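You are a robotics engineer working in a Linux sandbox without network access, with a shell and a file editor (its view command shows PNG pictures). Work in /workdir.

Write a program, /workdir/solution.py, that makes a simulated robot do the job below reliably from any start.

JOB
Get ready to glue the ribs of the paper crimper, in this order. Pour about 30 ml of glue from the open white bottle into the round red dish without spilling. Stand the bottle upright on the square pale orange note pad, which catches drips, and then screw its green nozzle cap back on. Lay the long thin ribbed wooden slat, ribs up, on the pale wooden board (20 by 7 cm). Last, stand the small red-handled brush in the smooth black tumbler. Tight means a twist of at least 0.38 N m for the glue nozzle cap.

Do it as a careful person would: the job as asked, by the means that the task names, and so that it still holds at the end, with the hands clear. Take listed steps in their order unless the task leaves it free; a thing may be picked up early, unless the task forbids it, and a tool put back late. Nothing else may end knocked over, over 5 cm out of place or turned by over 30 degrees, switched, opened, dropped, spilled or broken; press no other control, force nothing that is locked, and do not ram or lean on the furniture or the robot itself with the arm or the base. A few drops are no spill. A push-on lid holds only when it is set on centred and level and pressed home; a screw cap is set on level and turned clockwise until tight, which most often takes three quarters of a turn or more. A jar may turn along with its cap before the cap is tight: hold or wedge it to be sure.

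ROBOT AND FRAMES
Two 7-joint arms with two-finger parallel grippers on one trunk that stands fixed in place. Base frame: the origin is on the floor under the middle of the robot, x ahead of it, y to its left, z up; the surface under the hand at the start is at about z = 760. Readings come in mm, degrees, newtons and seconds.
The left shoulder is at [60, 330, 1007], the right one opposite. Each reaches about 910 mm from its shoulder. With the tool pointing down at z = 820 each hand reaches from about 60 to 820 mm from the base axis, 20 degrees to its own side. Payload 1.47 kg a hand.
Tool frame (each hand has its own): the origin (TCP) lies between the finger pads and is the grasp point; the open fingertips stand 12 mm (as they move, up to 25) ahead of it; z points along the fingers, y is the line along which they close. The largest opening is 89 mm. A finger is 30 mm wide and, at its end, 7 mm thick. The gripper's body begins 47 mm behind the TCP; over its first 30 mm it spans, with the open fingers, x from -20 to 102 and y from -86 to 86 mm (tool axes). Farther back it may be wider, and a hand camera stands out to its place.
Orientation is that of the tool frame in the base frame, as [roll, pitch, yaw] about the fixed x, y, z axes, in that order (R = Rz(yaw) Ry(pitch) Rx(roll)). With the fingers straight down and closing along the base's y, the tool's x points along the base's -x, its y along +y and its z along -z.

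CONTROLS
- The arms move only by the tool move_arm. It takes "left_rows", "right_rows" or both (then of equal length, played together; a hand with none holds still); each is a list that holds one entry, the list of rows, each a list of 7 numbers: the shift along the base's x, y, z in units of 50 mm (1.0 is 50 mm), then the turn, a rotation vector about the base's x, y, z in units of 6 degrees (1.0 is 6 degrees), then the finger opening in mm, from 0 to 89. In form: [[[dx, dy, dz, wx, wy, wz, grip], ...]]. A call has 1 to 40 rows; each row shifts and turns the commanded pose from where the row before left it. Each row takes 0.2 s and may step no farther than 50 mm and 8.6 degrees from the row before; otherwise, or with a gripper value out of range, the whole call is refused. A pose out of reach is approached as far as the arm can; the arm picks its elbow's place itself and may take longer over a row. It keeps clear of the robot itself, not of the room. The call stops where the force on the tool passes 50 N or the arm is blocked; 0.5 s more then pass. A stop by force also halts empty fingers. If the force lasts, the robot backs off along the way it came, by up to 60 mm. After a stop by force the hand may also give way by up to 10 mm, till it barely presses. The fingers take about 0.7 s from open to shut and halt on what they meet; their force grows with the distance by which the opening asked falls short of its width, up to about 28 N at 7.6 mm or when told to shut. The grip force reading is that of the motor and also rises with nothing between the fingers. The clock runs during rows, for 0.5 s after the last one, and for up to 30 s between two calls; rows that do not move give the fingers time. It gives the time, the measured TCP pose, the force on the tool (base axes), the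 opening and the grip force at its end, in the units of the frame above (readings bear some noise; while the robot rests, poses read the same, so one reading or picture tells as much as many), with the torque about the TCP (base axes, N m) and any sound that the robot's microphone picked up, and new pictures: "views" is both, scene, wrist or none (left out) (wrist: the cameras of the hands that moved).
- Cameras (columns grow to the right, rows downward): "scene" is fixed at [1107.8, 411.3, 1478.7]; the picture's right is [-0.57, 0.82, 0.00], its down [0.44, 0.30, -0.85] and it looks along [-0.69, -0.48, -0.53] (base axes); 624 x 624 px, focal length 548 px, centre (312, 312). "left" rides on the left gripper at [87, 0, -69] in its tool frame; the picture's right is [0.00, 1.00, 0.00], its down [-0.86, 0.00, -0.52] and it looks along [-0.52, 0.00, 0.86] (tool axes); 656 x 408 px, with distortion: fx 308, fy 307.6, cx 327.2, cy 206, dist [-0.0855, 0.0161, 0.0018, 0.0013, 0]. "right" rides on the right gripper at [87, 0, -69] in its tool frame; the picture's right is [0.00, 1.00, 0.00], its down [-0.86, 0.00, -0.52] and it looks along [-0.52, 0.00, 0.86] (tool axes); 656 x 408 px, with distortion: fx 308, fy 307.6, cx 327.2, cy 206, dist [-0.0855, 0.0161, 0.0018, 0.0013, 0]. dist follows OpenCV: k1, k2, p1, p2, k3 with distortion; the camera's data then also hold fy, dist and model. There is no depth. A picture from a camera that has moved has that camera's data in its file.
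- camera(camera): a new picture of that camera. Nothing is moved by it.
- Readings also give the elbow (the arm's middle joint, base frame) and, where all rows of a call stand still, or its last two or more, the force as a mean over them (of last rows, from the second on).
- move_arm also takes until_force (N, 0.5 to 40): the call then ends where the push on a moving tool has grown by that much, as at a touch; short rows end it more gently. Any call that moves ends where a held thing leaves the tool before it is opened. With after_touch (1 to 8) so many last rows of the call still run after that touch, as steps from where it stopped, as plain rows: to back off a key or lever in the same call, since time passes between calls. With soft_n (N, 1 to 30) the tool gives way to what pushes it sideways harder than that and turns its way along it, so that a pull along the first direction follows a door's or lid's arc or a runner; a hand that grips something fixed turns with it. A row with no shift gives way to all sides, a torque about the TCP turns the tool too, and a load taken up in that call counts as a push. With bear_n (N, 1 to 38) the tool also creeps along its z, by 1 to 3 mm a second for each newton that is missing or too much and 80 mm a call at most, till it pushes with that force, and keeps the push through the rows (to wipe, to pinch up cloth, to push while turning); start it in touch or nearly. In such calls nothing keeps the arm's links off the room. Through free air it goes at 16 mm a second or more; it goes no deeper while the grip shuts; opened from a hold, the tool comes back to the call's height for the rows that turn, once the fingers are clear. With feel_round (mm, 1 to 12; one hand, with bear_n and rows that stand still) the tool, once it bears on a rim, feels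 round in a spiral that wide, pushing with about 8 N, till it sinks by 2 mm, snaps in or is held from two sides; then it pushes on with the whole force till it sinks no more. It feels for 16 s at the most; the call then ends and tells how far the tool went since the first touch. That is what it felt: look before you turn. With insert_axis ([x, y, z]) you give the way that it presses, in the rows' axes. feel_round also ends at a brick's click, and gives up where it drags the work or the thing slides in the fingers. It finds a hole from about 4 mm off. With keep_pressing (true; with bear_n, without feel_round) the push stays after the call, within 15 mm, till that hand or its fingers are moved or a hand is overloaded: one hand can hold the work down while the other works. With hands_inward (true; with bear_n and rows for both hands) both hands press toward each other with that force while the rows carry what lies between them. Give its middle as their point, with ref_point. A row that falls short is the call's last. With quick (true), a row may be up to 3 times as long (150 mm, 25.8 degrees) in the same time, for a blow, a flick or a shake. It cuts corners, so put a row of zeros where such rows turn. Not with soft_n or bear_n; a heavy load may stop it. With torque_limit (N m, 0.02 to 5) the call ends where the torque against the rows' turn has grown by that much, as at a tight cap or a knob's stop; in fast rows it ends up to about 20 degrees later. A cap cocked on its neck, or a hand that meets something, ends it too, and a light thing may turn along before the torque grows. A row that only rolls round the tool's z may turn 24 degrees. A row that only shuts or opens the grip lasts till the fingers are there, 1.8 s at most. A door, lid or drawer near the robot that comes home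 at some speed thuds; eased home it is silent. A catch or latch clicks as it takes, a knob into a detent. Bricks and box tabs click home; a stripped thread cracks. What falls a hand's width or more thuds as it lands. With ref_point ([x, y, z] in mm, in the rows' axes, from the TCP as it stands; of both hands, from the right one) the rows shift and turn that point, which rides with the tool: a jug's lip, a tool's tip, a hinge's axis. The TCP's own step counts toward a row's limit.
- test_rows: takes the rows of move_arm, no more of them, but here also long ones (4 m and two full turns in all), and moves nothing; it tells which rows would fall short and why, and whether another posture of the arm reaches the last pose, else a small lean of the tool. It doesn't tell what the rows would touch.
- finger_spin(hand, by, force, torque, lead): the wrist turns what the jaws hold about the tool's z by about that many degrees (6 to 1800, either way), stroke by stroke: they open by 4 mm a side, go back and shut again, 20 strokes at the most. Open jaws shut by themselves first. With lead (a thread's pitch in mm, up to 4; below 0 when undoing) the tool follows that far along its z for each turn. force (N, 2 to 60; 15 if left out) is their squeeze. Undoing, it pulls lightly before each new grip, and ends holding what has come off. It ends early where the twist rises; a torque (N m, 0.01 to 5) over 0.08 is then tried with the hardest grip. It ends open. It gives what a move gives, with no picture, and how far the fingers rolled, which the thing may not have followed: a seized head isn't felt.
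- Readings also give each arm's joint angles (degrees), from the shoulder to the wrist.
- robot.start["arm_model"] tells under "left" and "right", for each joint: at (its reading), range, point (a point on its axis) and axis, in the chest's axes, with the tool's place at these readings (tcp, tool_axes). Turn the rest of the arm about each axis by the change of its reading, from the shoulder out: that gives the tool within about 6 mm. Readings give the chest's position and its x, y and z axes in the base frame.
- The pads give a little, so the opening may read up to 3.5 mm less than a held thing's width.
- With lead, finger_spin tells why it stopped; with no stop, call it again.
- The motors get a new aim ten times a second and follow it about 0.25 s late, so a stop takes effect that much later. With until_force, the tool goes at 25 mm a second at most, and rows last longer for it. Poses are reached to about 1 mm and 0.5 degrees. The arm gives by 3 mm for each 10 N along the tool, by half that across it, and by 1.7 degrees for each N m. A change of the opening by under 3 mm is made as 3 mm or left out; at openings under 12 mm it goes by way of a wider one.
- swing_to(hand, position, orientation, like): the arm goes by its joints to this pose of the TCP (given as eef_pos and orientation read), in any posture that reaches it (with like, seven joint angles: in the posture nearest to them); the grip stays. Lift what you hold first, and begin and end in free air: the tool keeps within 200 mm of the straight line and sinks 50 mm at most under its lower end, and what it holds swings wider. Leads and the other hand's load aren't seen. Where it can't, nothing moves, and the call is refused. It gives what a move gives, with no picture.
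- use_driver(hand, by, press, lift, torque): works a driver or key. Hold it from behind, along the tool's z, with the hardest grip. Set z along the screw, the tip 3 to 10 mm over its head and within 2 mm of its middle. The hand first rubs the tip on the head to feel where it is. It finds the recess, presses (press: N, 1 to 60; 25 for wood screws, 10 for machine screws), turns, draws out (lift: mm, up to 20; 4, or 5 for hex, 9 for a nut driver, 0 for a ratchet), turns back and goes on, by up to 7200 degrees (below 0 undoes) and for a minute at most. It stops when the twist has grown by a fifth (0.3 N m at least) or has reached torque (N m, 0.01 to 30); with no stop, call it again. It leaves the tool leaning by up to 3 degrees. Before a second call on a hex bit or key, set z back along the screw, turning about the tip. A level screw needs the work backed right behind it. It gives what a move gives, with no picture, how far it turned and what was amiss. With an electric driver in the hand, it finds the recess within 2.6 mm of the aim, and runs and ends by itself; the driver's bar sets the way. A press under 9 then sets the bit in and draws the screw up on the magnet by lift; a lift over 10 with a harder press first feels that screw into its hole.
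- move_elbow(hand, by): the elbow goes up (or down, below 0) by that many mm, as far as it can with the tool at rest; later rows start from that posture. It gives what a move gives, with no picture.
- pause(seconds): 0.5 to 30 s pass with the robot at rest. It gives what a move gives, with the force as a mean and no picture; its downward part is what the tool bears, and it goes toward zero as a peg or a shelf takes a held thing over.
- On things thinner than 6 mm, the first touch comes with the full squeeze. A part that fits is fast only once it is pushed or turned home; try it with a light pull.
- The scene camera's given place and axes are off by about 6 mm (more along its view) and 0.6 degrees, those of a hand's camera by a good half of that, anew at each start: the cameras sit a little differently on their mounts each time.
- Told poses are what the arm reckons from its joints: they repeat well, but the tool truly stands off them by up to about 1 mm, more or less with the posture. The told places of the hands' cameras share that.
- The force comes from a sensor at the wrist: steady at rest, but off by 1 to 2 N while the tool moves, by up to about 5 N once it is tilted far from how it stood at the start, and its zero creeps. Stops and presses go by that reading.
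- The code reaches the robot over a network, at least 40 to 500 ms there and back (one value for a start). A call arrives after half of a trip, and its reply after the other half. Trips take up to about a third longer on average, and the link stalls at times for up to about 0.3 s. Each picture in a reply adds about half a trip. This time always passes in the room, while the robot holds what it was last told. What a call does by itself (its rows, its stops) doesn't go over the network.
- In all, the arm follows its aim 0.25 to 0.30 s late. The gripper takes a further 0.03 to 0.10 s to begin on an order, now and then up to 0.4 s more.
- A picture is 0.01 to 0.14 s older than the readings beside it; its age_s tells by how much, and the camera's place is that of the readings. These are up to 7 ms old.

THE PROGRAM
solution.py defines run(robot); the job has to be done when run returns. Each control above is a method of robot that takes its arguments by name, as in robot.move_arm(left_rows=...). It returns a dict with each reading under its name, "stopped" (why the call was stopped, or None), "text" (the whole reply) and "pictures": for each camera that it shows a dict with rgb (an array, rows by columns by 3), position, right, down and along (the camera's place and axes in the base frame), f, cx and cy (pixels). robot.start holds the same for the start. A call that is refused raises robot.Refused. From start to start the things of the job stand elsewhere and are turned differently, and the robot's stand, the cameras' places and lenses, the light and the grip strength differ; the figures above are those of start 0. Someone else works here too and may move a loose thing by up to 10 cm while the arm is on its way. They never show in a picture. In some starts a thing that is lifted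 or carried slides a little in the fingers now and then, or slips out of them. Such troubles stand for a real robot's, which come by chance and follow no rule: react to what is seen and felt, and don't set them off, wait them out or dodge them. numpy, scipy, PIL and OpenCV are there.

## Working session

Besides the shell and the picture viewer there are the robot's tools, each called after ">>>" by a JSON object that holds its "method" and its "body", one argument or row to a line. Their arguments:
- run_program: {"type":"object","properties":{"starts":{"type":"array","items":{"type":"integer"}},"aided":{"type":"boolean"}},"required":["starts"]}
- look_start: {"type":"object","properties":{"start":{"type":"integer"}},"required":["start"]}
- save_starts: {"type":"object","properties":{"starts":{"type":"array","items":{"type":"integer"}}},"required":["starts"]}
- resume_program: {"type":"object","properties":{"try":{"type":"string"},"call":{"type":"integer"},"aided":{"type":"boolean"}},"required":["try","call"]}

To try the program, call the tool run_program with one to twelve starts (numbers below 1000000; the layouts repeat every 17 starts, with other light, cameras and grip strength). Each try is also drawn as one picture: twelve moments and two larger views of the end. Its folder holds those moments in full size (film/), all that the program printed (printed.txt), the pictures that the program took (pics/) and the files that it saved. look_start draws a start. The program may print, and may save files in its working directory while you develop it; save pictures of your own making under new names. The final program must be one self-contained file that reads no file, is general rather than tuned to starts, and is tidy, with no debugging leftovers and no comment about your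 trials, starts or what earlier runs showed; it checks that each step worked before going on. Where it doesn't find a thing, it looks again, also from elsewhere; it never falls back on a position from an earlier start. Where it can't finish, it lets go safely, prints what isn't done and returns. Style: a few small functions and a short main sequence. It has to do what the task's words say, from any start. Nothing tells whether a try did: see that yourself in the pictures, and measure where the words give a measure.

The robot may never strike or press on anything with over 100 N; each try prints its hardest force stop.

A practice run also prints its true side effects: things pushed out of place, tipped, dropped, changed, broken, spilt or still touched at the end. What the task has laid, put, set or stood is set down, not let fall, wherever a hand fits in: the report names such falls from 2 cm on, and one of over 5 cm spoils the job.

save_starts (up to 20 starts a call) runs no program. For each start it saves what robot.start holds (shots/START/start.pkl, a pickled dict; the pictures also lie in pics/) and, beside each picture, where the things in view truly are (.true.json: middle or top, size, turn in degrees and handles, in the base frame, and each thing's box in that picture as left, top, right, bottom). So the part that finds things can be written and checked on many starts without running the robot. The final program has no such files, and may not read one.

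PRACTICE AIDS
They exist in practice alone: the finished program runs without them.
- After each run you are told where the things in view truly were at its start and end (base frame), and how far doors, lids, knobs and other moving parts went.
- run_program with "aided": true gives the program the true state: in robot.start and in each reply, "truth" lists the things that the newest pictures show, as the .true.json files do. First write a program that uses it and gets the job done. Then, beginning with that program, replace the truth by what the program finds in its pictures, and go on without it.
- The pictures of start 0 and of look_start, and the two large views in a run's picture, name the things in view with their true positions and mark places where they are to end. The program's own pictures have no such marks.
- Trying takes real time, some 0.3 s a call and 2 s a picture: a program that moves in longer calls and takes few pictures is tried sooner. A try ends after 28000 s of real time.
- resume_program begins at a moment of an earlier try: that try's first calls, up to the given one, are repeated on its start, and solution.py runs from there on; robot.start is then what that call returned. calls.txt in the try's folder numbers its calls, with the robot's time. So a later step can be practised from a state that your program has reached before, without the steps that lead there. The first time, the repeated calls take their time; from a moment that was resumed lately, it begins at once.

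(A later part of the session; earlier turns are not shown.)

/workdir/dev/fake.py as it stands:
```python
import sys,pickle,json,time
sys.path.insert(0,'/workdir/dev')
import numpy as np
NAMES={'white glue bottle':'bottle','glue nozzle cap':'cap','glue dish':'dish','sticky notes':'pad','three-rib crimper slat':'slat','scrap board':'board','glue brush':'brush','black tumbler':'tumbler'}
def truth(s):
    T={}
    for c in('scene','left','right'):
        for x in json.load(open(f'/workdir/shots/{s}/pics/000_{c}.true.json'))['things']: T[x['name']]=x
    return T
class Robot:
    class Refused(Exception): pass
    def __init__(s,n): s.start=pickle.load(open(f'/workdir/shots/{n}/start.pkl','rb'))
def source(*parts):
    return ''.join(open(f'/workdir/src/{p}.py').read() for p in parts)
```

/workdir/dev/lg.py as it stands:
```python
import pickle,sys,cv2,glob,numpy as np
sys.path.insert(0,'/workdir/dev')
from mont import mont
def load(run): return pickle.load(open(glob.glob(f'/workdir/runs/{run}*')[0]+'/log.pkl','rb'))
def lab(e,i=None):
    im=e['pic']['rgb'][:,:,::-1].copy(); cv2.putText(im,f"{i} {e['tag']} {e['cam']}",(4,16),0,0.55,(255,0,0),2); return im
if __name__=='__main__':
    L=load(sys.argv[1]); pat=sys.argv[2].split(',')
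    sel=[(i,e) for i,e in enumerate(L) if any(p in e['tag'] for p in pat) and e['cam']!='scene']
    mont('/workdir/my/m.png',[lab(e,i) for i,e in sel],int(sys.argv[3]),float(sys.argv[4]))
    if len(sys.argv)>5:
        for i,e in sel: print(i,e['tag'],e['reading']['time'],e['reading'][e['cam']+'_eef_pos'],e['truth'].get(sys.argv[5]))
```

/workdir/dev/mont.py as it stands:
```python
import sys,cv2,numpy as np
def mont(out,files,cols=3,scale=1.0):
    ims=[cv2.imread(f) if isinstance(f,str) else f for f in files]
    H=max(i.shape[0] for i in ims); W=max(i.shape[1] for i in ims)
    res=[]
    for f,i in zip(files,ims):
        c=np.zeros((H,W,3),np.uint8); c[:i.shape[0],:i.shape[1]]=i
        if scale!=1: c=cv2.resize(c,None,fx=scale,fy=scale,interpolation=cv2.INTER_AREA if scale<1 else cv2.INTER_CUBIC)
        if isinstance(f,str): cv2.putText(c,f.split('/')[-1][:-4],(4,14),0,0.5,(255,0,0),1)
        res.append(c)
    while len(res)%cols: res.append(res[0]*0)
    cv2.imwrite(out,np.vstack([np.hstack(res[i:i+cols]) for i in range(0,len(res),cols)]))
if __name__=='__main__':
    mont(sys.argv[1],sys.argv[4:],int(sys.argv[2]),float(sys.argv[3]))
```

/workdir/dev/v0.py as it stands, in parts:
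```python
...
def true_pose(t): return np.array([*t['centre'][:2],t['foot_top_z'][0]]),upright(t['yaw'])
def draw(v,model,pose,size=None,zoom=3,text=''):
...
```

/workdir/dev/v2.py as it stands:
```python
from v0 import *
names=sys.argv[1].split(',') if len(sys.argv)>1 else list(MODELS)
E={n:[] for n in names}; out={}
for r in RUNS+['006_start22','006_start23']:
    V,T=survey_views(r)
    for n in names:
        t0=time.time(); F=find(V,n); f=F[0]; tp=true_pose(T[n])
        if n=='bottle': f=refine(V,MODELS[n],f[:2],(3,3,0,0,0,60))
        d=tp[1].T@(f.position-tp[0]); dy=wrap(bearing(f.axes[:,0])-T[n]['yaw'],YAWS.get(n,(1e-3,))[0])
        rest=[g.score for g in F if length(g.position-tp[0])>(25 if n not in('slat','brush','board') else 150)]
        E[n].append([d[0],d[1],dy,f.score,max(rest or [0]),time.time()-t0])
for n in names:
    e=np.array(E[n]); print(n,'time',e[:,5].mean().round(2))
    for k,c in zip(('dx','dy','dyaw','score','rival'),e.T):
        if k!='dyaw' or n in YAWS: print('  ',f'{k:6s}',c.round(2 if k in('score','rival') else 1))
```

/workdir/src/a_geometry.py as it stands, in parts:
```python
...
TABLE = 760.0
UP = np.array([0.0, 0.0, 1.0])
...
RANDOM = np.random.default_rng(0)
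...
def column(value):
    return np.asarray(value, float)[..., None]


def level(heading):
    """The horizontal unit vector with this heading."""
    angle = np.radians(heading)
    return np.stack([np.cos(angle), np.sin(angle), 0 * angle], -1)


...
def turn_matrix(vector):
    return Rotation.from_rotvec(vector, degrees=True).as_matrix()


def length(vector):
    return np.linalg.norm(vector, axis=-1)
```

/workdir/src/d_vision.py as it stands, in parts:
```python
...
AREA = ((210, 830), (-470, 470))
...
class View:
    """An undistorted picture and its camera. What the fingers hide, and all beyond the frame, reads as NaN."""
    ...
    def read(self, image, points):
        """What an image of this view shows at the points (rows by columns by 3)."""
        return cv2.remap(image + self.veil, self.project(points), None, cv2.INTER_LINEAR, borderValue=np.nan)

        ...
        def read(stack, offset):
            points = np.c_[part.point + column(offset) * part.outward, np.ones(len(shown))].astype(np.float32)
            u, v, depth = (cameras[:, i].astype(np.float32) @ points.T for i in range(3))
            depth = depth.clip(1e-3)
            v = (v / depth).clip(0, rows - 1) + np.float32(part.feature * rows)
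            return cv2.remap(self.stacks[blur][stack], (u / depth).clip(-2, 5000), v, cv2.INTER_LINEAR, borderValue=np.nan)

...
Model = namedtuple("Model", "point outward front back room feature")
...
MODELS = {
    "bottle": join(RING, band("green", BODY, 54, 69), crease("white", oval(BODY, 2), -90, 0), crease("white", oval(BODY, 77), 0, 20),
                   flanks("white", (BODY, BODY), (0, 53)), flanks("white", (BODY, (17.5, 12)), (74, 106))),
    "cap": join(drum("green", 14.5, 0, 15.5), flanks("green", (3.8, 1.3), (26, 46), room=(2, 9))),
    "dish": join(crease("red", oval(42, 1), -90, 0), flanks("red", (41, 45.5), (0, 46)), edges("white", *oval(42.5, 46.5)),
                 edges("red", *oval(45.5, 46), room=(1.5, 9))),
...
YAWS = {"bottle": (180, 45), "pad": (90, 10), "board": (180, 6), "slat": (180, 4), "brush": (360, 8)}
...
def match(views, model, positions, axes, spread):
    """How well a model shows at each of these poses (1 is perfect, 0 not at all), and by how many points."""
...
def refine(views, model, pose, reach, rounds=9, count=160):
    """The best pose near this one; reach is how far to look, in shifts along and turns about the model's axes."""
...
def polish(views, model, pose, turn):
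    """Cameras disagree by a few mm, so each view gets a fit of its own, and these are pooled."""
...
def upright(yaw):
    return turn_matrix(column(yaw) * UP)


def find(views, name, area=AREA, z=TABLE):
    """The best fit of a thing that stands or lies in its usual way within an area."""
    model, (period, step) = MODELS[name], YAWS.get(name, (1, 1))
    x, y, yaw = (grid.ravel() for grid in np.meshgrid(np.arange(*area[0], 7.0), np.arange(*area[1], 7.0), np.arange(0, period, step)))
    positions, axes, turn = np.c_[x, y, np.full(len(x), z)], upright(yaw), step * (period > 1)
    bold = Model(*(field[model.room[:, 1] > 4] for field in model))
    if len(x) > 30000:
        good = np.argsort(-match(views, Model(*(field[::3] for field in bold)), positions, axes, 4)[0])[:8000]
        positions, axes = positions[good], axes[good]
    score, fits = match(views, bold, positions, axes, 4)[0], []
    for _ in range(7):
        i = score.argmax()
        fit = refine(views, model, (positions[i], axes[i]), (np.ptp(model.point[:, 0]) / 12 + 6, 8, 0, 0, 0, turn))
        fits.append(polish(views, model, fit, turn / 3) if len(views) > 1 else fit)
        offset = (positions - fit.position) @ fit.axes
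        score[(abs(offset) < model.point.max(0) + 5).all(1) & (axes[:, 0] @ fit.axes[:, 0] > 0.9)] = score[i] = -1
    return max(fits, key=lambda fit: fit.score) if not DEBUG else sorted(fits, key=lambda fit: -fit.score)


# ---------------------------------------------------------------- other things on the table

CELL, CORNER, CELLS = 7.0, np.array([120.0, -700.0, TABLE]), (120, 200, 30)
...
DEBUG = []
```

View /workdir/my/m.png

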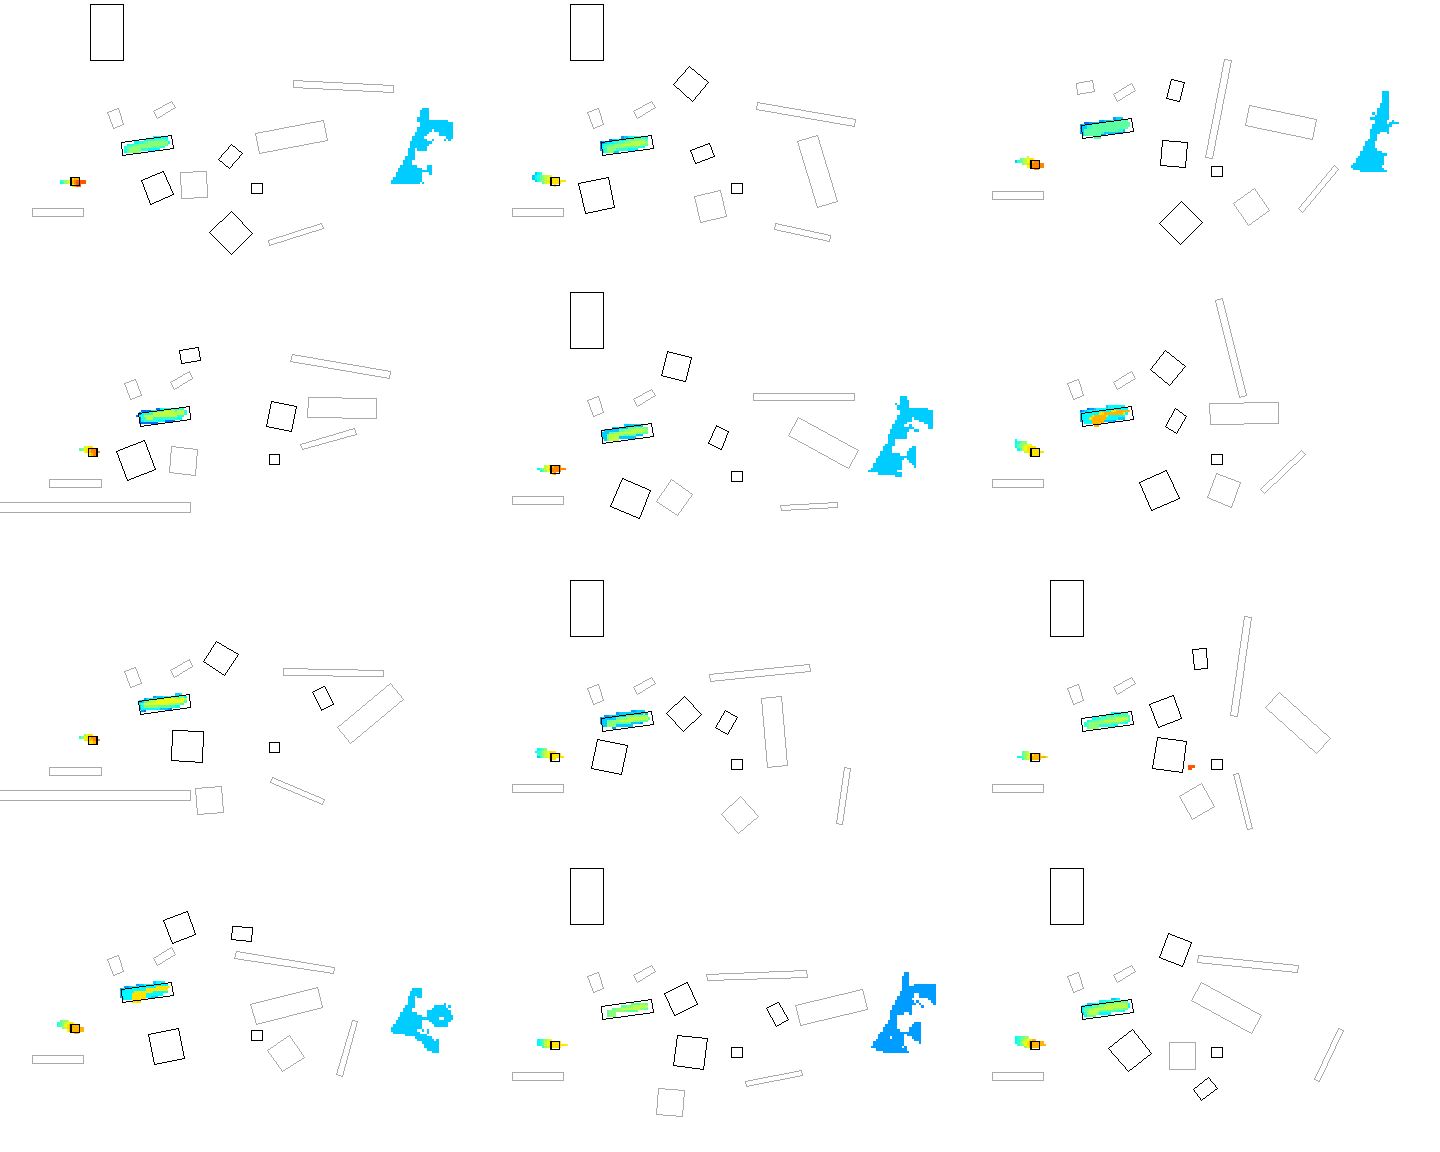

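```bash
cd /workdir && python - <<'E'
s=open('src/d_vision.py').read()
a=s.index('def find('); b=s.index('# ---------------------------------------------------------------- other things')
s=s[:a]+'''def find(views, name, area=AREA, z=TABLE):
    """The best fit of a thing that stands or lies in its usual way within an area."""
    model, (period, step) = MODELS[name], YAWS.get(name, (0, 0))
    bold = Model(*(field[model.room[:, 1] > 4] for field in model))
    grids = np.meshgrid(np.arange(*area[0], 7.0), np.arange(*area[1], 7.0), [z], np.arange(0, period, step) if step else [0])
    guesses = np.stack(grids, -1).reshape(-1, 4)
    for part, spread, keep in ((Model(*(field[::3] for field in bold)), 4, 6000), (bold, 4, 1000), (model, 2, 1000)):
        guesses = guesses + RANDOM.uniform(-0.5, 0.5, guesses.shape) * [7, 7, 0, step]
        score = match(views, part, guesses[:, :3], upright(guesses[:, 3]), spread)[0]
        best = guesses[np.argsort(-score)[:min(keep, len(score) // 10)]]
        guesses = np.repeat(best, 8, 0)
    fits = []
    while len(best) and len(fits) < 4:
        fit = refine(views, model, (best[0, :3], upright(best[0, 3])), (np.ptp(model.point[:, 0]) / 8 + 4, 8, 0, 0, 0, step))
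        fits.append(polish(views, model, fit, step / 3) if len(views) > 1 else fit)
        same = (abs((best[:, :3] - fit.position) @ fit.axes) < model.point.max(0) + 5).all(1)
        best = best[1:][~(same & (level(best[:, 3]) @ fit.axes[:, 0] > 0.9 if period > 180 else same))[1:]]
    return max(fits, key=lambda fit: fit.score) if not DEBUG else sorted(fits, key=lambda fit: -fit.score)


'''+s[b:]
s=s.replace('''    return turn_matrix(column(yaw) * UP)''','''    return np.stack([level(yaw), level(yaw + 90), 0 * level(yaw) + UP], -1)''')
open('src/d_vision.py','w').write(s)
E
cd dev; export OMP_NUM_THREADS=1 OPENBLAS_NUM_THREADS=1; python v2.py slat,cap,pad,tumbler,dish > /tmp/a.txt & python v2.py board,brush,bottle; wait; cat /tmp/a.txt
```

```text
board time 2.38
   dx     [ 0.9 -2.9 -0.2 -1.9  3.  -0.4  0.1 -0.3  1.   0.   0.2  0.7  0.4 -0.5]
   dy     [-0.5  1.2  0.9 -0.2 -0.6  2.7  1.9  0.  -1.  -2.4  0.6  1.4 -1.4  0.5]
   dyaw   [-0.5 -0.3 -0.4 -0.3  0.3 -0.6 -0.3 -0.5  0.2 -0.2 -0.1 -0.6 -0.5  0.6]
   score  [0.69 0.48 0.74 0.48 0.62 0.81 0.67 0.83 0.55 0.69 0.56 0.74 0.77 0.63]
   rival  [0.   0.23 0.29 0.33 0.28 0.43 0.4  0.32 0.25 0.38 0.26 0.29 0.   0.21]
brush time 3.02
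   dx     [-1.7 -2.1 -1.5 -2.1  1.8  0.2 -1.5 -1.9 -3.5  1.  -1.2 -1.9 -0.   0.2]
   dy     [ 0.6  3.6  2.5  0.5 -0.7 -2.   0.5  0.2 -1.1 -1.2  0.7 -0.  -0.2 -0.4]
   dyaw   [ 0.2  0.5  0.3  0.3 -0.1 -0.6 -0.6  0.3 -0.3 -0.3  0.  -0.   0.2  0.1]
   score  [0.71 0.69 0.64 0.7  0.69 0.79 0.75 0.57 0.74 0.66 0.76 0.53 0.74 0.79]
   rival  [0.   0.   0.34 0.32 0.   0.   0.35 0.34 0.32 0.32 0.   0.31 0.   0.3 ]
bottle time 3.62
   dx     [-0.6 -0.8  0.6 -0.1 -0.1 -2.1  1.7  0.5  0.1  0.7 -1.1 -1.3 -0.2 -0.4]
   dy     [ 0.  -0.5  0.3  0.3  2.7 -2.2  0.1 -0.3 -0.3 -1.8  0.5  0.6 -0.3  1.5]
   dyaw   [  5.3  -9.7  -3.2  -6.3   1.7  -7.7  -0.7   2.3  -7.   -3.3  -3.1 -12.8   7.   -3. ]
   score  [0.58 0.52 0.49 0.64 0.57 0.6  0.55 0.61 0.47 0.6  0.64 0.55 0.59 0.64]
   rival  [0.28 0.26 0.28 0.29 0.27 0.31 0.3  0.27 0.28 0.29 0.27 0.26 0.26 0.24]
slat time 3.66
   dx     [ 2.4  0.   0.7  1.2 -2.5 -4.1  1.7  0.5 -1.1 -1.4  0.4 -1.2  0.3 -1.4]
   dy     [-0.  -2.1  0.1  0.5  2.   0.6 -1.   0.6 -0.4  2.1  0.6 -1.9 -0.7  0.5]
   dyaw   [-0.2 -0.2 -0.3  0.4  0.5 -0.7 -0.1  0.3 -0.1  0.1 -0.   0.   0.3 -0.2]
   score  [0.62 0.68 0.65 0.62 0.75 0.72 0.75 0.81 0.72 0.71 0.77 0.66 0.67 0.8 ]
   rival  [0.24 0.2  0.18 0.   0.   0.17 0.12 0.17 0.22 0.12 0.14 0.12 0.23 0.2 ]
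cap time 0.64
   dx     [ 0.5  0.3  0.2  0.2  2.5  1.1 -0.9 -0.3  0.3  0.5  0.6 -0.3 -0.  -1.7]
   dy     [ 0.   1.5  0.6  0.  -1.1 -2.9 -0.2  0.2  0.8 -2.  -1.4 -0.2 -0.6  1.4]
   score  [0.73 0.72 0.76 0.76 0.75 0.74 0.73 0.71 0.75 0.76 0.76 0.75 0.72 0.73]
   rival  [0.48 0.47 0.49 0.39 0.5  0.38 0.29 0.21 0.49 0.48 0.51 0.44 0.46 0.11]
pad time 0.82
   dx     [-1.  -1.5  0.2  0.2 -1.5  3.2 -1.1  0.4 -0.4  1.1 -0.4 -0.7 -0.3 -1.7]
   dy     [-0.7 -0.9 -0.1 -0.4  0.5  2.3 -1.1  1.2  1.6  2.4  0.5 -0.6 -1.  -0.6]
   dyaw   [ 0.5 -0.3 -0.2  0.3  0.3 -0.6  0.9  0.4 -1.5  0.2 -0.2 -0.4  0.6 -0.6]
   score  [0.84 0.64 0.81 0.85 0.77 0.69 0.77 0.66 0.62 0.82 0.72 0.73 0.66 0.61]
   rival  [0.   0.   0.   0.   0.   0.   0.   0.3  0.   0.   0.   0.   0.24 0.27]
tumbler time 0.59
   dx     [-1.8  0.3  2.   0.1 -0.7  2.6  0.3 -0.5 -0.3  1.2 -0.8  0.7 -0.5 -0.6]
   dy     [ 0.5  1.4 -0.7 -0.1  1.2 -2.   1.  -0.8 -1.5 -1.1 -0.5 -0.6 -0.5 -0.6]
   score  [0.67 0.69 0.76 0.74 0.64 0.67 0.67 0.75 0.71 0.55 0.73 0.7  0.74 0.73]
   rival  [0.13 0.   0.21 0.2  0.   0.19 0.19 0.   0.   0.19 0.   0.   0.   0.  ]
dish time 0.87
   dx     [-0.5  1.7  1.2  0.2  0.4 -3.2  1.1 -0.3  1.  -1.1 -0.2  0.7 -0.2 -0.8]
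   dy     [-1.1 -1.6 -0.8  0.7 -0.1  0.2  0.9  1.1  0.4  0.4  0.1 -0.8  1.3  0.5]
   score  [0.6  0.62 0.62 0.65 0.67 0.72 0.66 0.67 0.64 0.7  0.73 0.67 0.74 0.56]
   rival  [0.1  0.09 0.1  0.11 0.12 0.1  0.11 0.08 0.1  0.1  0.15 0.1  0.1  0.12]
```

```bash
cd /workdir/dev && cat > v10.py <<'E'
from v0 import *
import fake
E={n:[] for n in MODELS}; ims=[]
for s in range(17):
    pic=fake.Robot(s).start['pictures']['scene']; T={fake.NAMES.get(k,k):v for k,v in fake.truth(s).items()}
    v=View(pic)
    for n in ('pad','tumbler','dish','board','cap','bottle','slat','brush'):
        tp=true_pose(T[n]); F=find([v],n,[(c-120,c+120) for c in tp[0][:2]]); f=F[0]
        rest=[g.score for g in F if length(g.position-f.position)>30]
        E[n].append([*(f.position-tp[0])[:2],f.score,max(rest or [0])])
        if n in('pad','board') and s<12: ims.append(draw(v,MODELS[n],f,200,text=f'{s} {f.score:.2f}'))
for n in E:
    print(n)
    for k,c in zip(('dx','dy','score','rival'),np.array(E[n]).T): print('  ',f'{k:6s}',c.round(2) if k in('score','rival') else c.round().astype(int))
mont('/workdir/my/m.png',ims,6)
E
export OMP_NUM_THREADS=1 OPENBLAS_NUM_THREADS=1; time python v10.py
```

```text
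bottle
   dx     [-10   0  19  -1 -16   4  13  -4   3  -4   6  -4 -13   3  -1   9  -4]
   dy     [ -9  -1  13  -9   0 -65 -36   5   0   1 -26   7   3   1  14   3  -7]
   score  [0.5  0.55 0.42 0.36 0.47 0.12 0.31 0.5  0.46 0.53 0.53 0.46 0.42 0.57 0.46 0.44 0.44]
   rival  [0.   0.   0.   0.   0.   0.12 0.   0.   0.   0.   0.   0.   0.   0.   0.   0.   0.  ]
cap
   dx     [-12  -1  19   3 -20 -22  13  -2   5  -4   8  -8 -16   4   1   8  -4]
   dy     [-11  -1  12 -15   0  -2 -37   6   2   0 -22   7   6   2  10   3  -8]
   score  [0.25 0.54 0.5  0.15 0.56 0.37 0.48 0.55 0.5  0.53 0.55 0.51 0.46 0.55 0.5  0.55 0.5 ]
   rival  [0. 0. 0. 0. 0. 0. 0. 0. 0. 0. 0. 0. 0. 0. 0. 0. 0.]
dish
   dx     [-12   2  21  -4 -17 -25  15  -1   5  -5   9  -7 -16   3  -1   9  -5]
   dy     [ -8  -2  10 -14   3   1 -37   3   2  -1 -27   9   7   1   8   5  -5]
   score  [0.31 0.5  0.4  0.47 0.5  0.45 0.39 0.5  0.43 0.55 0.5  0.46 0.43 0.56 0.54 0.43 0.49]
   rival  [0. 0. 0. 0. 0. 0. 0. 0. 0. 0. 0. 0. 0. 0. 0. 0. 0.]
pad
   dx     [-12  -1  21  -2 -19 -18  14   0   6  -3  10  -9 -22   4   1  10  -5]
   dy     [ -7  -1  10 -14   2   1 -39   5   2   1 -24   2   8   2  10   4  -6]
   score  [0.58 0.43 0.56 0.55 0.57 0.25 0.58 0.58 0.56 0.57 0.58 0.04 0.58 0.58 0.57 0.26 0.58]
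   rival  [0.   0.   0.   0.21 0.   0.07 0.   0.   0.   0.   0.   0.03 0.   0.   0.   0.   0.  ]
tumbler
   dx     [-12   0  20   3 -15 -18  14  -5   5  -5   9  -4 -15   5  -4   9  -6]
   dy     [ -6   1   9 -14   1   0 -32   3   1   3 -32  11   9   2  15   4  -1]
   score  [0.53 0.53 0.55 0.54 0.56 0.48 0.53 0.53 0.53 0.51 0.5  0.5  0.53 0.52 0.52 0.52 0.53]
   rival  [0. 0. 0. 0. 0. 0. 0. 0. 0. 0. 0. 0. 0. 0. 0. 0. 0.]
board
   dx     [ -7  -3  19   7 -19 -16  14  -2   6  -4   6  -6 -12   3   0  50  -3]
   dy     [ -8  -1   9 -14  -1  -4 -37   6   0   3 -19   5   1   5  21 -36  -8]
   score  [0.61 0.6  0.63 0.62 0.46 0.44 0.58 0.64 0.34 0.51 0.43 0.61 0.58 0.36 0.58 0.29 0.6 ]
   rival  [0.   0.   0.   0.   0.31 0.22 0.   0.24 0.25 0.26 0.   0.25 0.27 0.17 0.   0.25 0.  ]
slat
   dx     [ -5  -1  19   7 -16 -18  14  -5   5  -6   4  -5 -11   7  -2  10  -4]
   dy     [ -5  -1  10 -12  -1   0 -36   7   2   2 -23   5   4   5  18   2  -6]
   score  [0.54 0.53 0.21 0.44 0.72 0.62 0.45 0.62 0.61 0.49 0.62 0.62 0.65 0.6  0.18 0.73 0.42]
   rival  [0.   0.19 0.09 0.13 0.   0.18 0.   0.35 0.15 0.1  0.   0.16 0.14 0.46 0.14 0.   0.15]
brush
   dx     [ -9  -1  19   5 -20 -19  14  -1   6  -3   5  -8 -16   8   2   9  -3]
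   dy     [-10  -4   9 -16  -3  -5 -39   7   0   2 -22   3   5   8  13   3 -10]
   score  [0.53 0.49 0.55 0.57 0.55 0.55 0.53 0.57 0.55 0.46 0.53 0.57 0.57 0.5  0.53 0.57 0.5 ]
   rival  [0.39 0.39 0.39 0.43 0.39 0.39 0.38 0.44 0.47 0.3  0.43 0.42 0.48 0.37 0.39 0.42 0.37]
real	0m12.296s
user	0m12.187s
sys	0m0.621s
```

View /workdir/my/m.png

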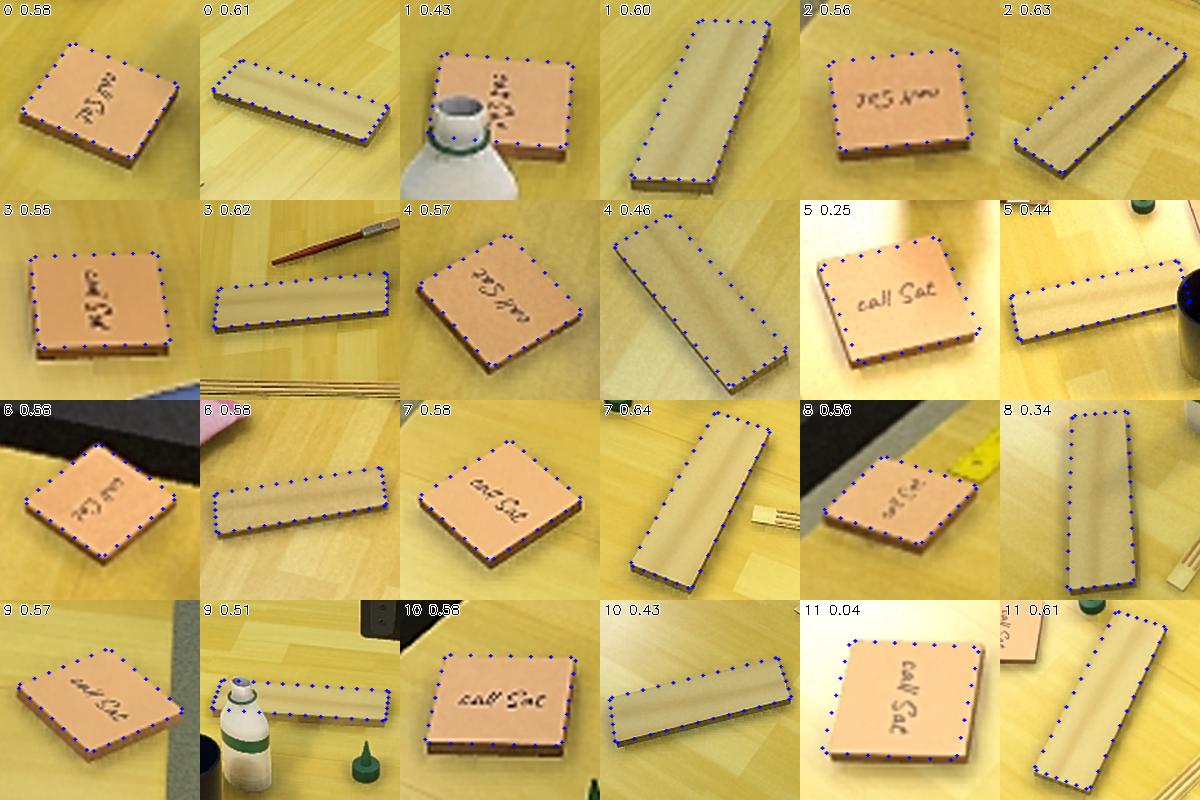

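```bash
cd /workdir && cat dev/e4.py | head -60; cut -c1-220 runs/005_start12/printed.txt | head -70; ls runs/005_start12/pics | grep right.png | tr '\n' ' '; python dev/mont.py my/m.png 3 0.8 runs/005_start12/pics/{038,043,046,050,054,105,113,160,168}_right.png
```

```text
def show(tag,r,h='right'):
    print(tag,'t',r['time'],r[h+'_eef_pos'],r[h+'_orientation'],'F',r[h+'_contact_force'],r.get(h+'_mean force'),'T',r[h+'_torque'],'w',r[h+'_width'],r[h+'_grip_force'],'q',r[h+'_joint angles'],r['stopped'], [l for l in r['text'].split('\n') if not l.startswith(('left','right','time','chest'))])
PZ=np.array([0,72,108,109,126.]); PW=np.array([29,29,13,15,11.5])
def pourpose(dish,hd,P,t,G=58,back=12):
    h=np.array([np.cos(np.radians(hd)),np.sin(np.radians(hd)),0])
    R=toolR(hd,P+t); a=np.radians(t)
    ax=np.cos(a)*UP+np.sin(a)*h; fw=np.cos(a)*h-np.sin(a)*UP
    z=np.linspace(0,126,127); w=np.interp(z,PZ,PW)
    hor=(z-126)*np.sin(a)+(w-11.5)*np.cos(a)-back; ver=(z-126)*np.cos(a)-(w-11.5)*np.sin(a)
    need=np.where(hor>-55,46+12,np.maximum(25,58+(hor+55)*1.0))
    lip=dish-h*back+UP*np.max(need-ver)
    return lip-ax*(126-G)-fw*11.5,R

def weigh(b,robot,g,R):
    W=[]
    for i in range(2):
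        b.jaw('right',55); f0=robot.pause(seconds=3)['right_mean force'][2]
        b.jaw('right',0); b.go('right',g+UP*6,R,step=6); f1=robot.pause(seconds=3)['right_mean force'][2]
        b.go('right',g,R,step=6); W+=[f0,f1]
    b.jaw('right',55); W.append(robot.pause(seconds=3)['right_mean force'][2]); b.jaw('right',0)
    print('WEIGH',W,(W[0]+2*W[2]+W[4])/4-(W[1]+W[3])/2,b.truth['white glue bottle'])
def run(robot):
    b=Bot(robot); T=b.truth
    c=np.array([522,-167,760.]); dish=np.array([411,86,760.])
    P=25; R=toolR(30,P); g=c+UP*58; hd=58
    b.grip['right']=0
    weigh(b,robot,g,R)
    first=True
    for tilt,n in [(90,6),(93,6),(96,6)]:
        b.go('right',g+UP*80,R,step=20)
        b.go('right',*pourpose(dish,hd,P,0,back=5),step=35)
        for t in [30,45,60]: r=b.go('right',*pourpose(dish,hd,P,t,back=5),step=25,turn=6)
        if first:
            r=b.swing('left',[400,300,1000],toolR(-95,30)); r=b.aim('left',dish+UP*10,240,toolR(-95,30)); first=False
            b.pic('left'); b.pic('right')
        b.go('right',*pourpose(dish,hd,P,78,back=5),step=25,turn=5)
        r=b.go('right',*pourpose(dish,hd,P,tilt,back=5),step=25,turn=3); show(f'tilt{tilt}',r)
        for i in range(n):
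            r=b.note(robot.pause(seconds=1)); show('rest',r); b.pic('right')
        for t in [75,60]: r=b.go('right',*pourpose(dish,hd,P,t,back=5),step=25,turn=5); show(f'tilt{t}',r)
        b.pic('right'); robot.pause(seconds=4); b.pic('right'); robot.pause(seconds=10); b.pic('right'); b.pic('left')
        for t in [45,30,0]: r=b.go('right',*pourpose(dish,hd,P,t,back=5),step=25,turn=6)
        b.go('right',g+UP*80,R,step=35); b.go('right',g,R,step=20)
        weigh(b,robot,g,R)
        b.pic('left')
WEIGH [2.17, 0.84, 2.15, 0.86, 2.12] 1.2974999999999999 {'name': 'white glue bottle', 'centre': [521.0, -166.0, 823.0], 'size': [58.0, 40.0, 126.0], 'yaw': -150.0, 'tilt': 0, 'foot_top_z': [760.0, 886.0]}
tilt90 t 56.5 [372.0, 24.0, 845.2] [179.8, 25.0, 57.7] F [0.3, -0.1, -1.9] None T [-0.01, 0.06, -0.01] w 39.6 28.1 q [13.5, 37.0, 45.8, 97.1, -25.4, 83.7, 10.2] None []
rest t 58.0 [371.7, 24.3, 845.2] [179.8, 25.0, 57.7] F [0.0, -0.9, -1.9] [-0.14, -0.81, -1.89] T [0.08, 0.02, -0.03] w 39.6 27.1 q [13.5, 37.0, 45.9, 97.1, -25.4, 83.6, 10.2] None []
rest t 59.8 [371.6, 24.3, 845.1] [179.8, 25.0, 57.7] F [-0.2, -0.7, -1.8] [-0.12, -0.84, -1.85] T [0.06, 0.0, -0.02] w 39.6 27.2 q [13.5, 37.0, 45.9, 97.1, -25.4, 83.6, 10.2] None []
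rest t 61.5 [371.7, 24.3, 845.1] [179.8, 25.0, 57.7] F [-0.1, -0.7, -1.7] [-0.16, -0.79, -1.81] T [0.07, 0.0, -0.02] w 39.6 27.6 q [13.5, 37.0, 45.9, 97.1, -25.4, 83.6, 10.2] None []
rest t 63.3 [371.7, 24.3, 845.1] [179.8, 25.0, 57.7] F [0.0, -0.7, -1.8] [-0.17, -0.8, -1.83] T [0.05, 0.02, -0.02] w 39.6 27.6 q [13.5, 37.0, 45.9, 97.1, -25.4, 83.6, 10.2] None []
rest t 65.0 [371.7, 24.3, 845.2] [179.8, 25.0, 57.7] F [-0.1, -0.8, -1.7] [-0.14, -0.79, -1.8] T [0.07, 0.0, -0.02] w 39.6 27.5 q [13.5, 37.0, 45.9, 97.1, -25.4, 83.6, 10.2] None []
rest t 66.8 [371.6, 24.3, 845.2] [179.8, 25.0, 57.8] F [-0.1, -0.7, -1.7] [-0.16, -0.78, -1.77] T [0.05, 0.0, -0.01] w 39.6 27.5 q [13.5, 37.0, 45.9, 97.1, -25.4, 83.6, 10.2] None []
tilt75 t 68.3 [372.1, 23.4, 843.2] [-179.9, 9.9, 58.1] F [-0.3, -0.3, -1.8] None T [0.03, -0.05, 0.02] w 39.6 28.1 q [2.4, 25.1, 51.1, 115.0, -23.1, 61.1, 7.8] None []
tilt60 t 69.6 [374.8, 26.8, 842.8] [-180.0, -5.1, 58.2] F [-0.5, -0.3, -0.9] None T [0.05, -0.09, 0.0] w 39.6 27.5 q [-7.1, 15.1, 55.9, 129.9, -19.1, 37.9, 3.9] None []
WEIGH [2.47, 1.16, 2.41, 1.18, 2.34] 1.2375000000000003 {'name': 'white glue bottle', 'centre': [522.0, -166.0, 823.0], 'size': [58.0, 40.0, 126.0], 'yaw': -151.0, 'tilt': 0, 'foot_top_z': [760.0, 886.0]}
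tilt93 t 136.5 [372.6, 24.8, 845.4] [179.8, 28.2, 57.8] F [0.2, -0.8, -1.5] None T [0.09, 0.04, -0.05] w 39.6 27.4 q [15.9, 39.6, 44.6, 92.8, -25.6, 88.3, 10.2] None []
rest t 138.1 [372.6, 24.7, 845.6] [179.8, 28.1, 57.8] F [0.1, -1.3, -1.6] [0.04, -1.13, -1.48] T [0.13, 0.04, -0.06] w 39.6 27.4 q [15.9, 39.6, 44.6, 92.9, -25.6, 88.2, 10.2] None []
rest t 139.8 [372.6, 24.7, 845.6] [179.8, 28.1, 57.8] F [0.1, -1.2, -1.3] [0.07, -1.14, -1.43] T [0.14, 0.02, -0.05] w 39.6 27.6 q [15.9, 39.6, 44.6, 92.9, -25.6, 88.2, 10.2] None []
rest t 141.6 [372.6, 24.7, 845.7] [179.8, 28.1, 57.8] F [0.2, -1.2, -1.3] [0.12, -1.12, -1.36] T [0.14, 0.03, -0.06] w 39.6 26.8 q [15.9, 39.6, 44.6, 92.9, -25.6, 88.2, 10.2] None []
rest t 143.3 [372.6, 24.7, 845.7] [179.8, 28.1, 57.8] F [0.3, -1.2, -1.3] [0.1, -1.16, -1.33] T [0.14, 0.05, -0.06] w 39.6 26.9 q [15.9, 39.6, 44.6, 92.9, -25.6, 88.2, 10.2] None []
rest t 145.0 [372.6, 24.7, 845.7] [179.8, 28.1, 57.8] F [0.2, -1.1, -1.4] [0.11, -1.15, -1.35] T [0.12, 0.05, -0.06] w 39.6 27.1 q [15.9, 39.6, 44.6, 92.8, -25.6, 88.2, 10.2] None []
rest t 146.8 [372.6, 24.7, 845.7] [179.8, 28.1, 57.8] F [0.2, -1.1, -1.3] [0.14, -1.19, -1.34] T [0.13, 0.05, -0.06] w 39.6 27.1 q [15.9, 39.6, 44.6, 92.8, -25.6, 88.2, 10.2] None []
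tilt75 t 148.3 [372.8, 23.0, 843.2] [-179.8, 9.8, 58.0] F [0.3, -1.1, -0.7] None T [0.18, 0.03, -0.02] w 39.6 26.5 q [2.4, 24.9, 50.9, 115.2, -22.9, 60.9, 7.6] None []
tilt60 t 150.4 [373.4, 26.5, 843.1] [179.9, -4.8, 58.0] F [0.1, -0.6, -0.7] None T [0.1, 0.01, 0.01] w 39.6 27.2 q [-6.7, 15.0, 55.7, 129.8, -18.8, 38.4, 4.0] None []
WEIGH [2.28, 1.2, 2.22, 1.4, 2.32] 0.9600000000000004 {'name': 'white glue bottle', 'centre': [521.0, -166.0, 823.0], 'size': [58.0, 40.0, 126.0], 'yaw': -155.0, 'tilt': 0, 'foot_top_z': [760.0, 886.0]}
tilt96 t 214.7 [372.9, 25.3, 847.0] [180.0, 30.9, 58.0] F [0.2, -1.3, -1.6] None T [0.14, 0.05, -0.06] w 39.6 27.3 q [18.3, 41.7, 43.1, 89.0, -25.3, 92.2, 9.8] None []
rest t 216.3 [373.1, 25.0, 846.8] [-179.9, 30.9, 57.9] F [0.1, -1.2, -1.7] [-0.07, -1.31, -1.56] T [0.1, 0.03, -0.05] w 39.6 27.9 q [18.2, 41.7, 43.1, 89.0, -25.3, 92.2, 9.8] None []
rest t 218.1 [373.1, 25.0, 846.8] [-179.9, 30.9, 57.9] F [0.0, -1.4, -1.4] [-0.11, -1.32, -1.48] T [0.14, 0.02, -0.05] w 39.6 27.8 q [18.2, 41.7, 43.1, 89.0, -25.3, 92.2, 9.8] None []
rest t 219.8 [373.1, 25.0, 846.8] [-179.9, 30.9, 57.9] F [-0.2, -1.2, -1.3] [-0.11, -1.3, -1.43] T [0.12, -0.01, -0.04] w 39.6 28.0 q [18.2, 41.7, 43.1, 89.0, -25.3, 92.2, 9.8] None []
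rest t 221.6 [373.1, 25.0, 846.8] [-179.9, 30.9, 57.9] F [-0.1, -1.4, -1.4] [-0.12, -1.28, -1.4] T [0.14, 0.01, -0.05] w 39.6 28.4 q [18.2, 41.7, 43.1, 89.0, -25.3, 92.2, 9.8] None []
rest t 223.3 [373.1, 25.0, 846.8] [-179.9, 30.9, 57.9] F [-0.1, -1.3, -1.4] [-0.12, -1.31, -1.42] T [0.13, 0.01, -0.05] w 39.6 28.1 q [18.2, 41.7, 43.1, 89.0, -25.3, 92.2, 9.8] None []
rest t 225.1 [373.1, 25.0, 846.8] [-179.9, 30.9, 57.9] F [-0.1, -1.1, -1.4] [-0.12, -1.32, -1.38] T [0.1, 0.0, -0.03] w 39.6 27.6 q [18.2, 41.7, 43.1, 89.0, -25.3, 92.2, 9.8] None []
tilt75 t 226.8 [371.8, 23.8, 842.5] [-180.0, 10.0, 58.3] F [-0.7, -1.0, -0.9] None T [0.14, -0.1, 0.0] w 39.6 27.4 q [3.5, 24.9, 50.0, 114.9, -22.8, 61.1, 7.5] None []
tilt60 t 228.3 [374.6, 27.3, 843.0] [-180.0, -4.9, 57.7] F [-0.2, -0.7, -0.3] None T [0.1, -0.03, 0.01] w 39.6 27.4 q [-5.7, 14.8, 54.6, 129.7, -18.4, 38.1, 4.0] None []
WEIGH [2.37, 1.45, 2.32, 1.46, 2.32] 0.8775 {'name': 'white glue bottle', 'centre': [522.0, -167.0, 823.0], 'size': [58.0, 40.0, 126.0], 'yaw': -157.0, 'tilt': 0, 'foot_top_z': [760.0, 886.0]}
038_right.png 043_right.png 045_right.png 047_right.png 050_right.png 052_right.png 054_right.png 058_right.png 061_right.png 064_right.png 102_right.png 104_right.png 107_right.png 109_right.png 111_right.png 113_right.png 117_right.png 119_right.png 122_right.png 157_right.png 160_right.png 162_right.png 164_right.png 166_right.png 168_right.png 171_right.png 174_right.png 176_right.png [ WARN:0@0.038] global loadsave.cpp:275 findDecoder imread_('runs/005_start12/pics/046_right.png'): can't open/read file: check file path/integrity
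[ WARN:0@0.063] global loadsave.cpp:275 findDecoder imread_('runs/005_start12/pics/105_right.png'): can't open/read file: check file path/integrity
Traceback (most recent call last):
  File "/workdir/dev/mont.py", line 14, in <module>
    mont(sys.argv[1],sys.argv[4:],int(sys.argv[2]),float(sys.argv[3]))
    ~~~~^^^^^^^^^^^^^^^^^^^^^^^^^^^^^^^^^^^^^^^^^^^^^^^^^^^^^^^^^^^^^^
  File "/workdir/dev/mont.py", line 4, in mont
    H=max(i.shape[0] for i in ims); W=max(i.shape[1] for i in ims)
  File "/workdir/dev/mont.py", line 4, in <genexpr>
    H=max(i.shape[0] for i in ims); W=max(i.shape[1] for i in ims)
          ^^^^^^^
AttributeError: 'NoneType' object has no attribute 'shape'
```

View /workdir/my/m.png

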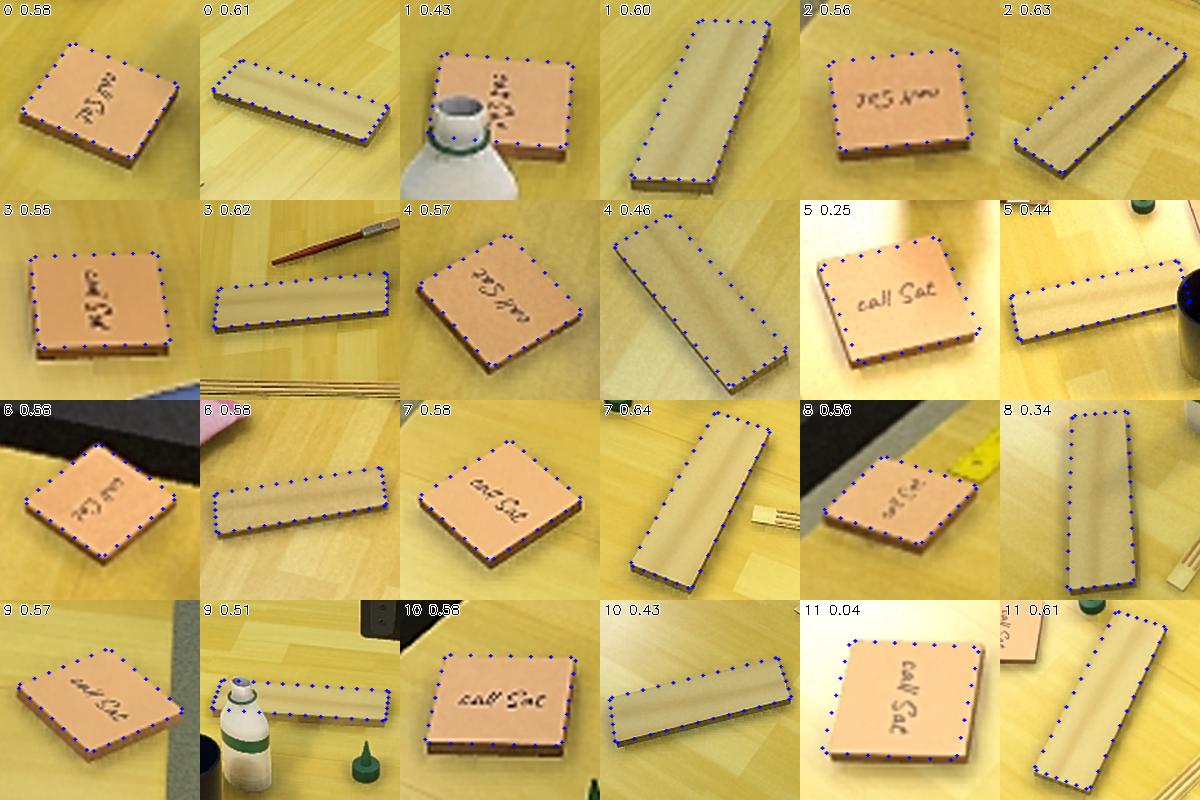

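```bash
cd /workdir && python dev/mont.py my/m.png 3 0.8 runs/005_start12/pics/{038,043,047,054,064,104,113,122,160,168,171,176}_right.png; ls runs/005_start12/pics | grep left.png | tr '\n' ' '
```

```text
037_left.png 065_left.png 091_left.png 123_left.png 147_left.png 177_left.png 201_left.png 
```

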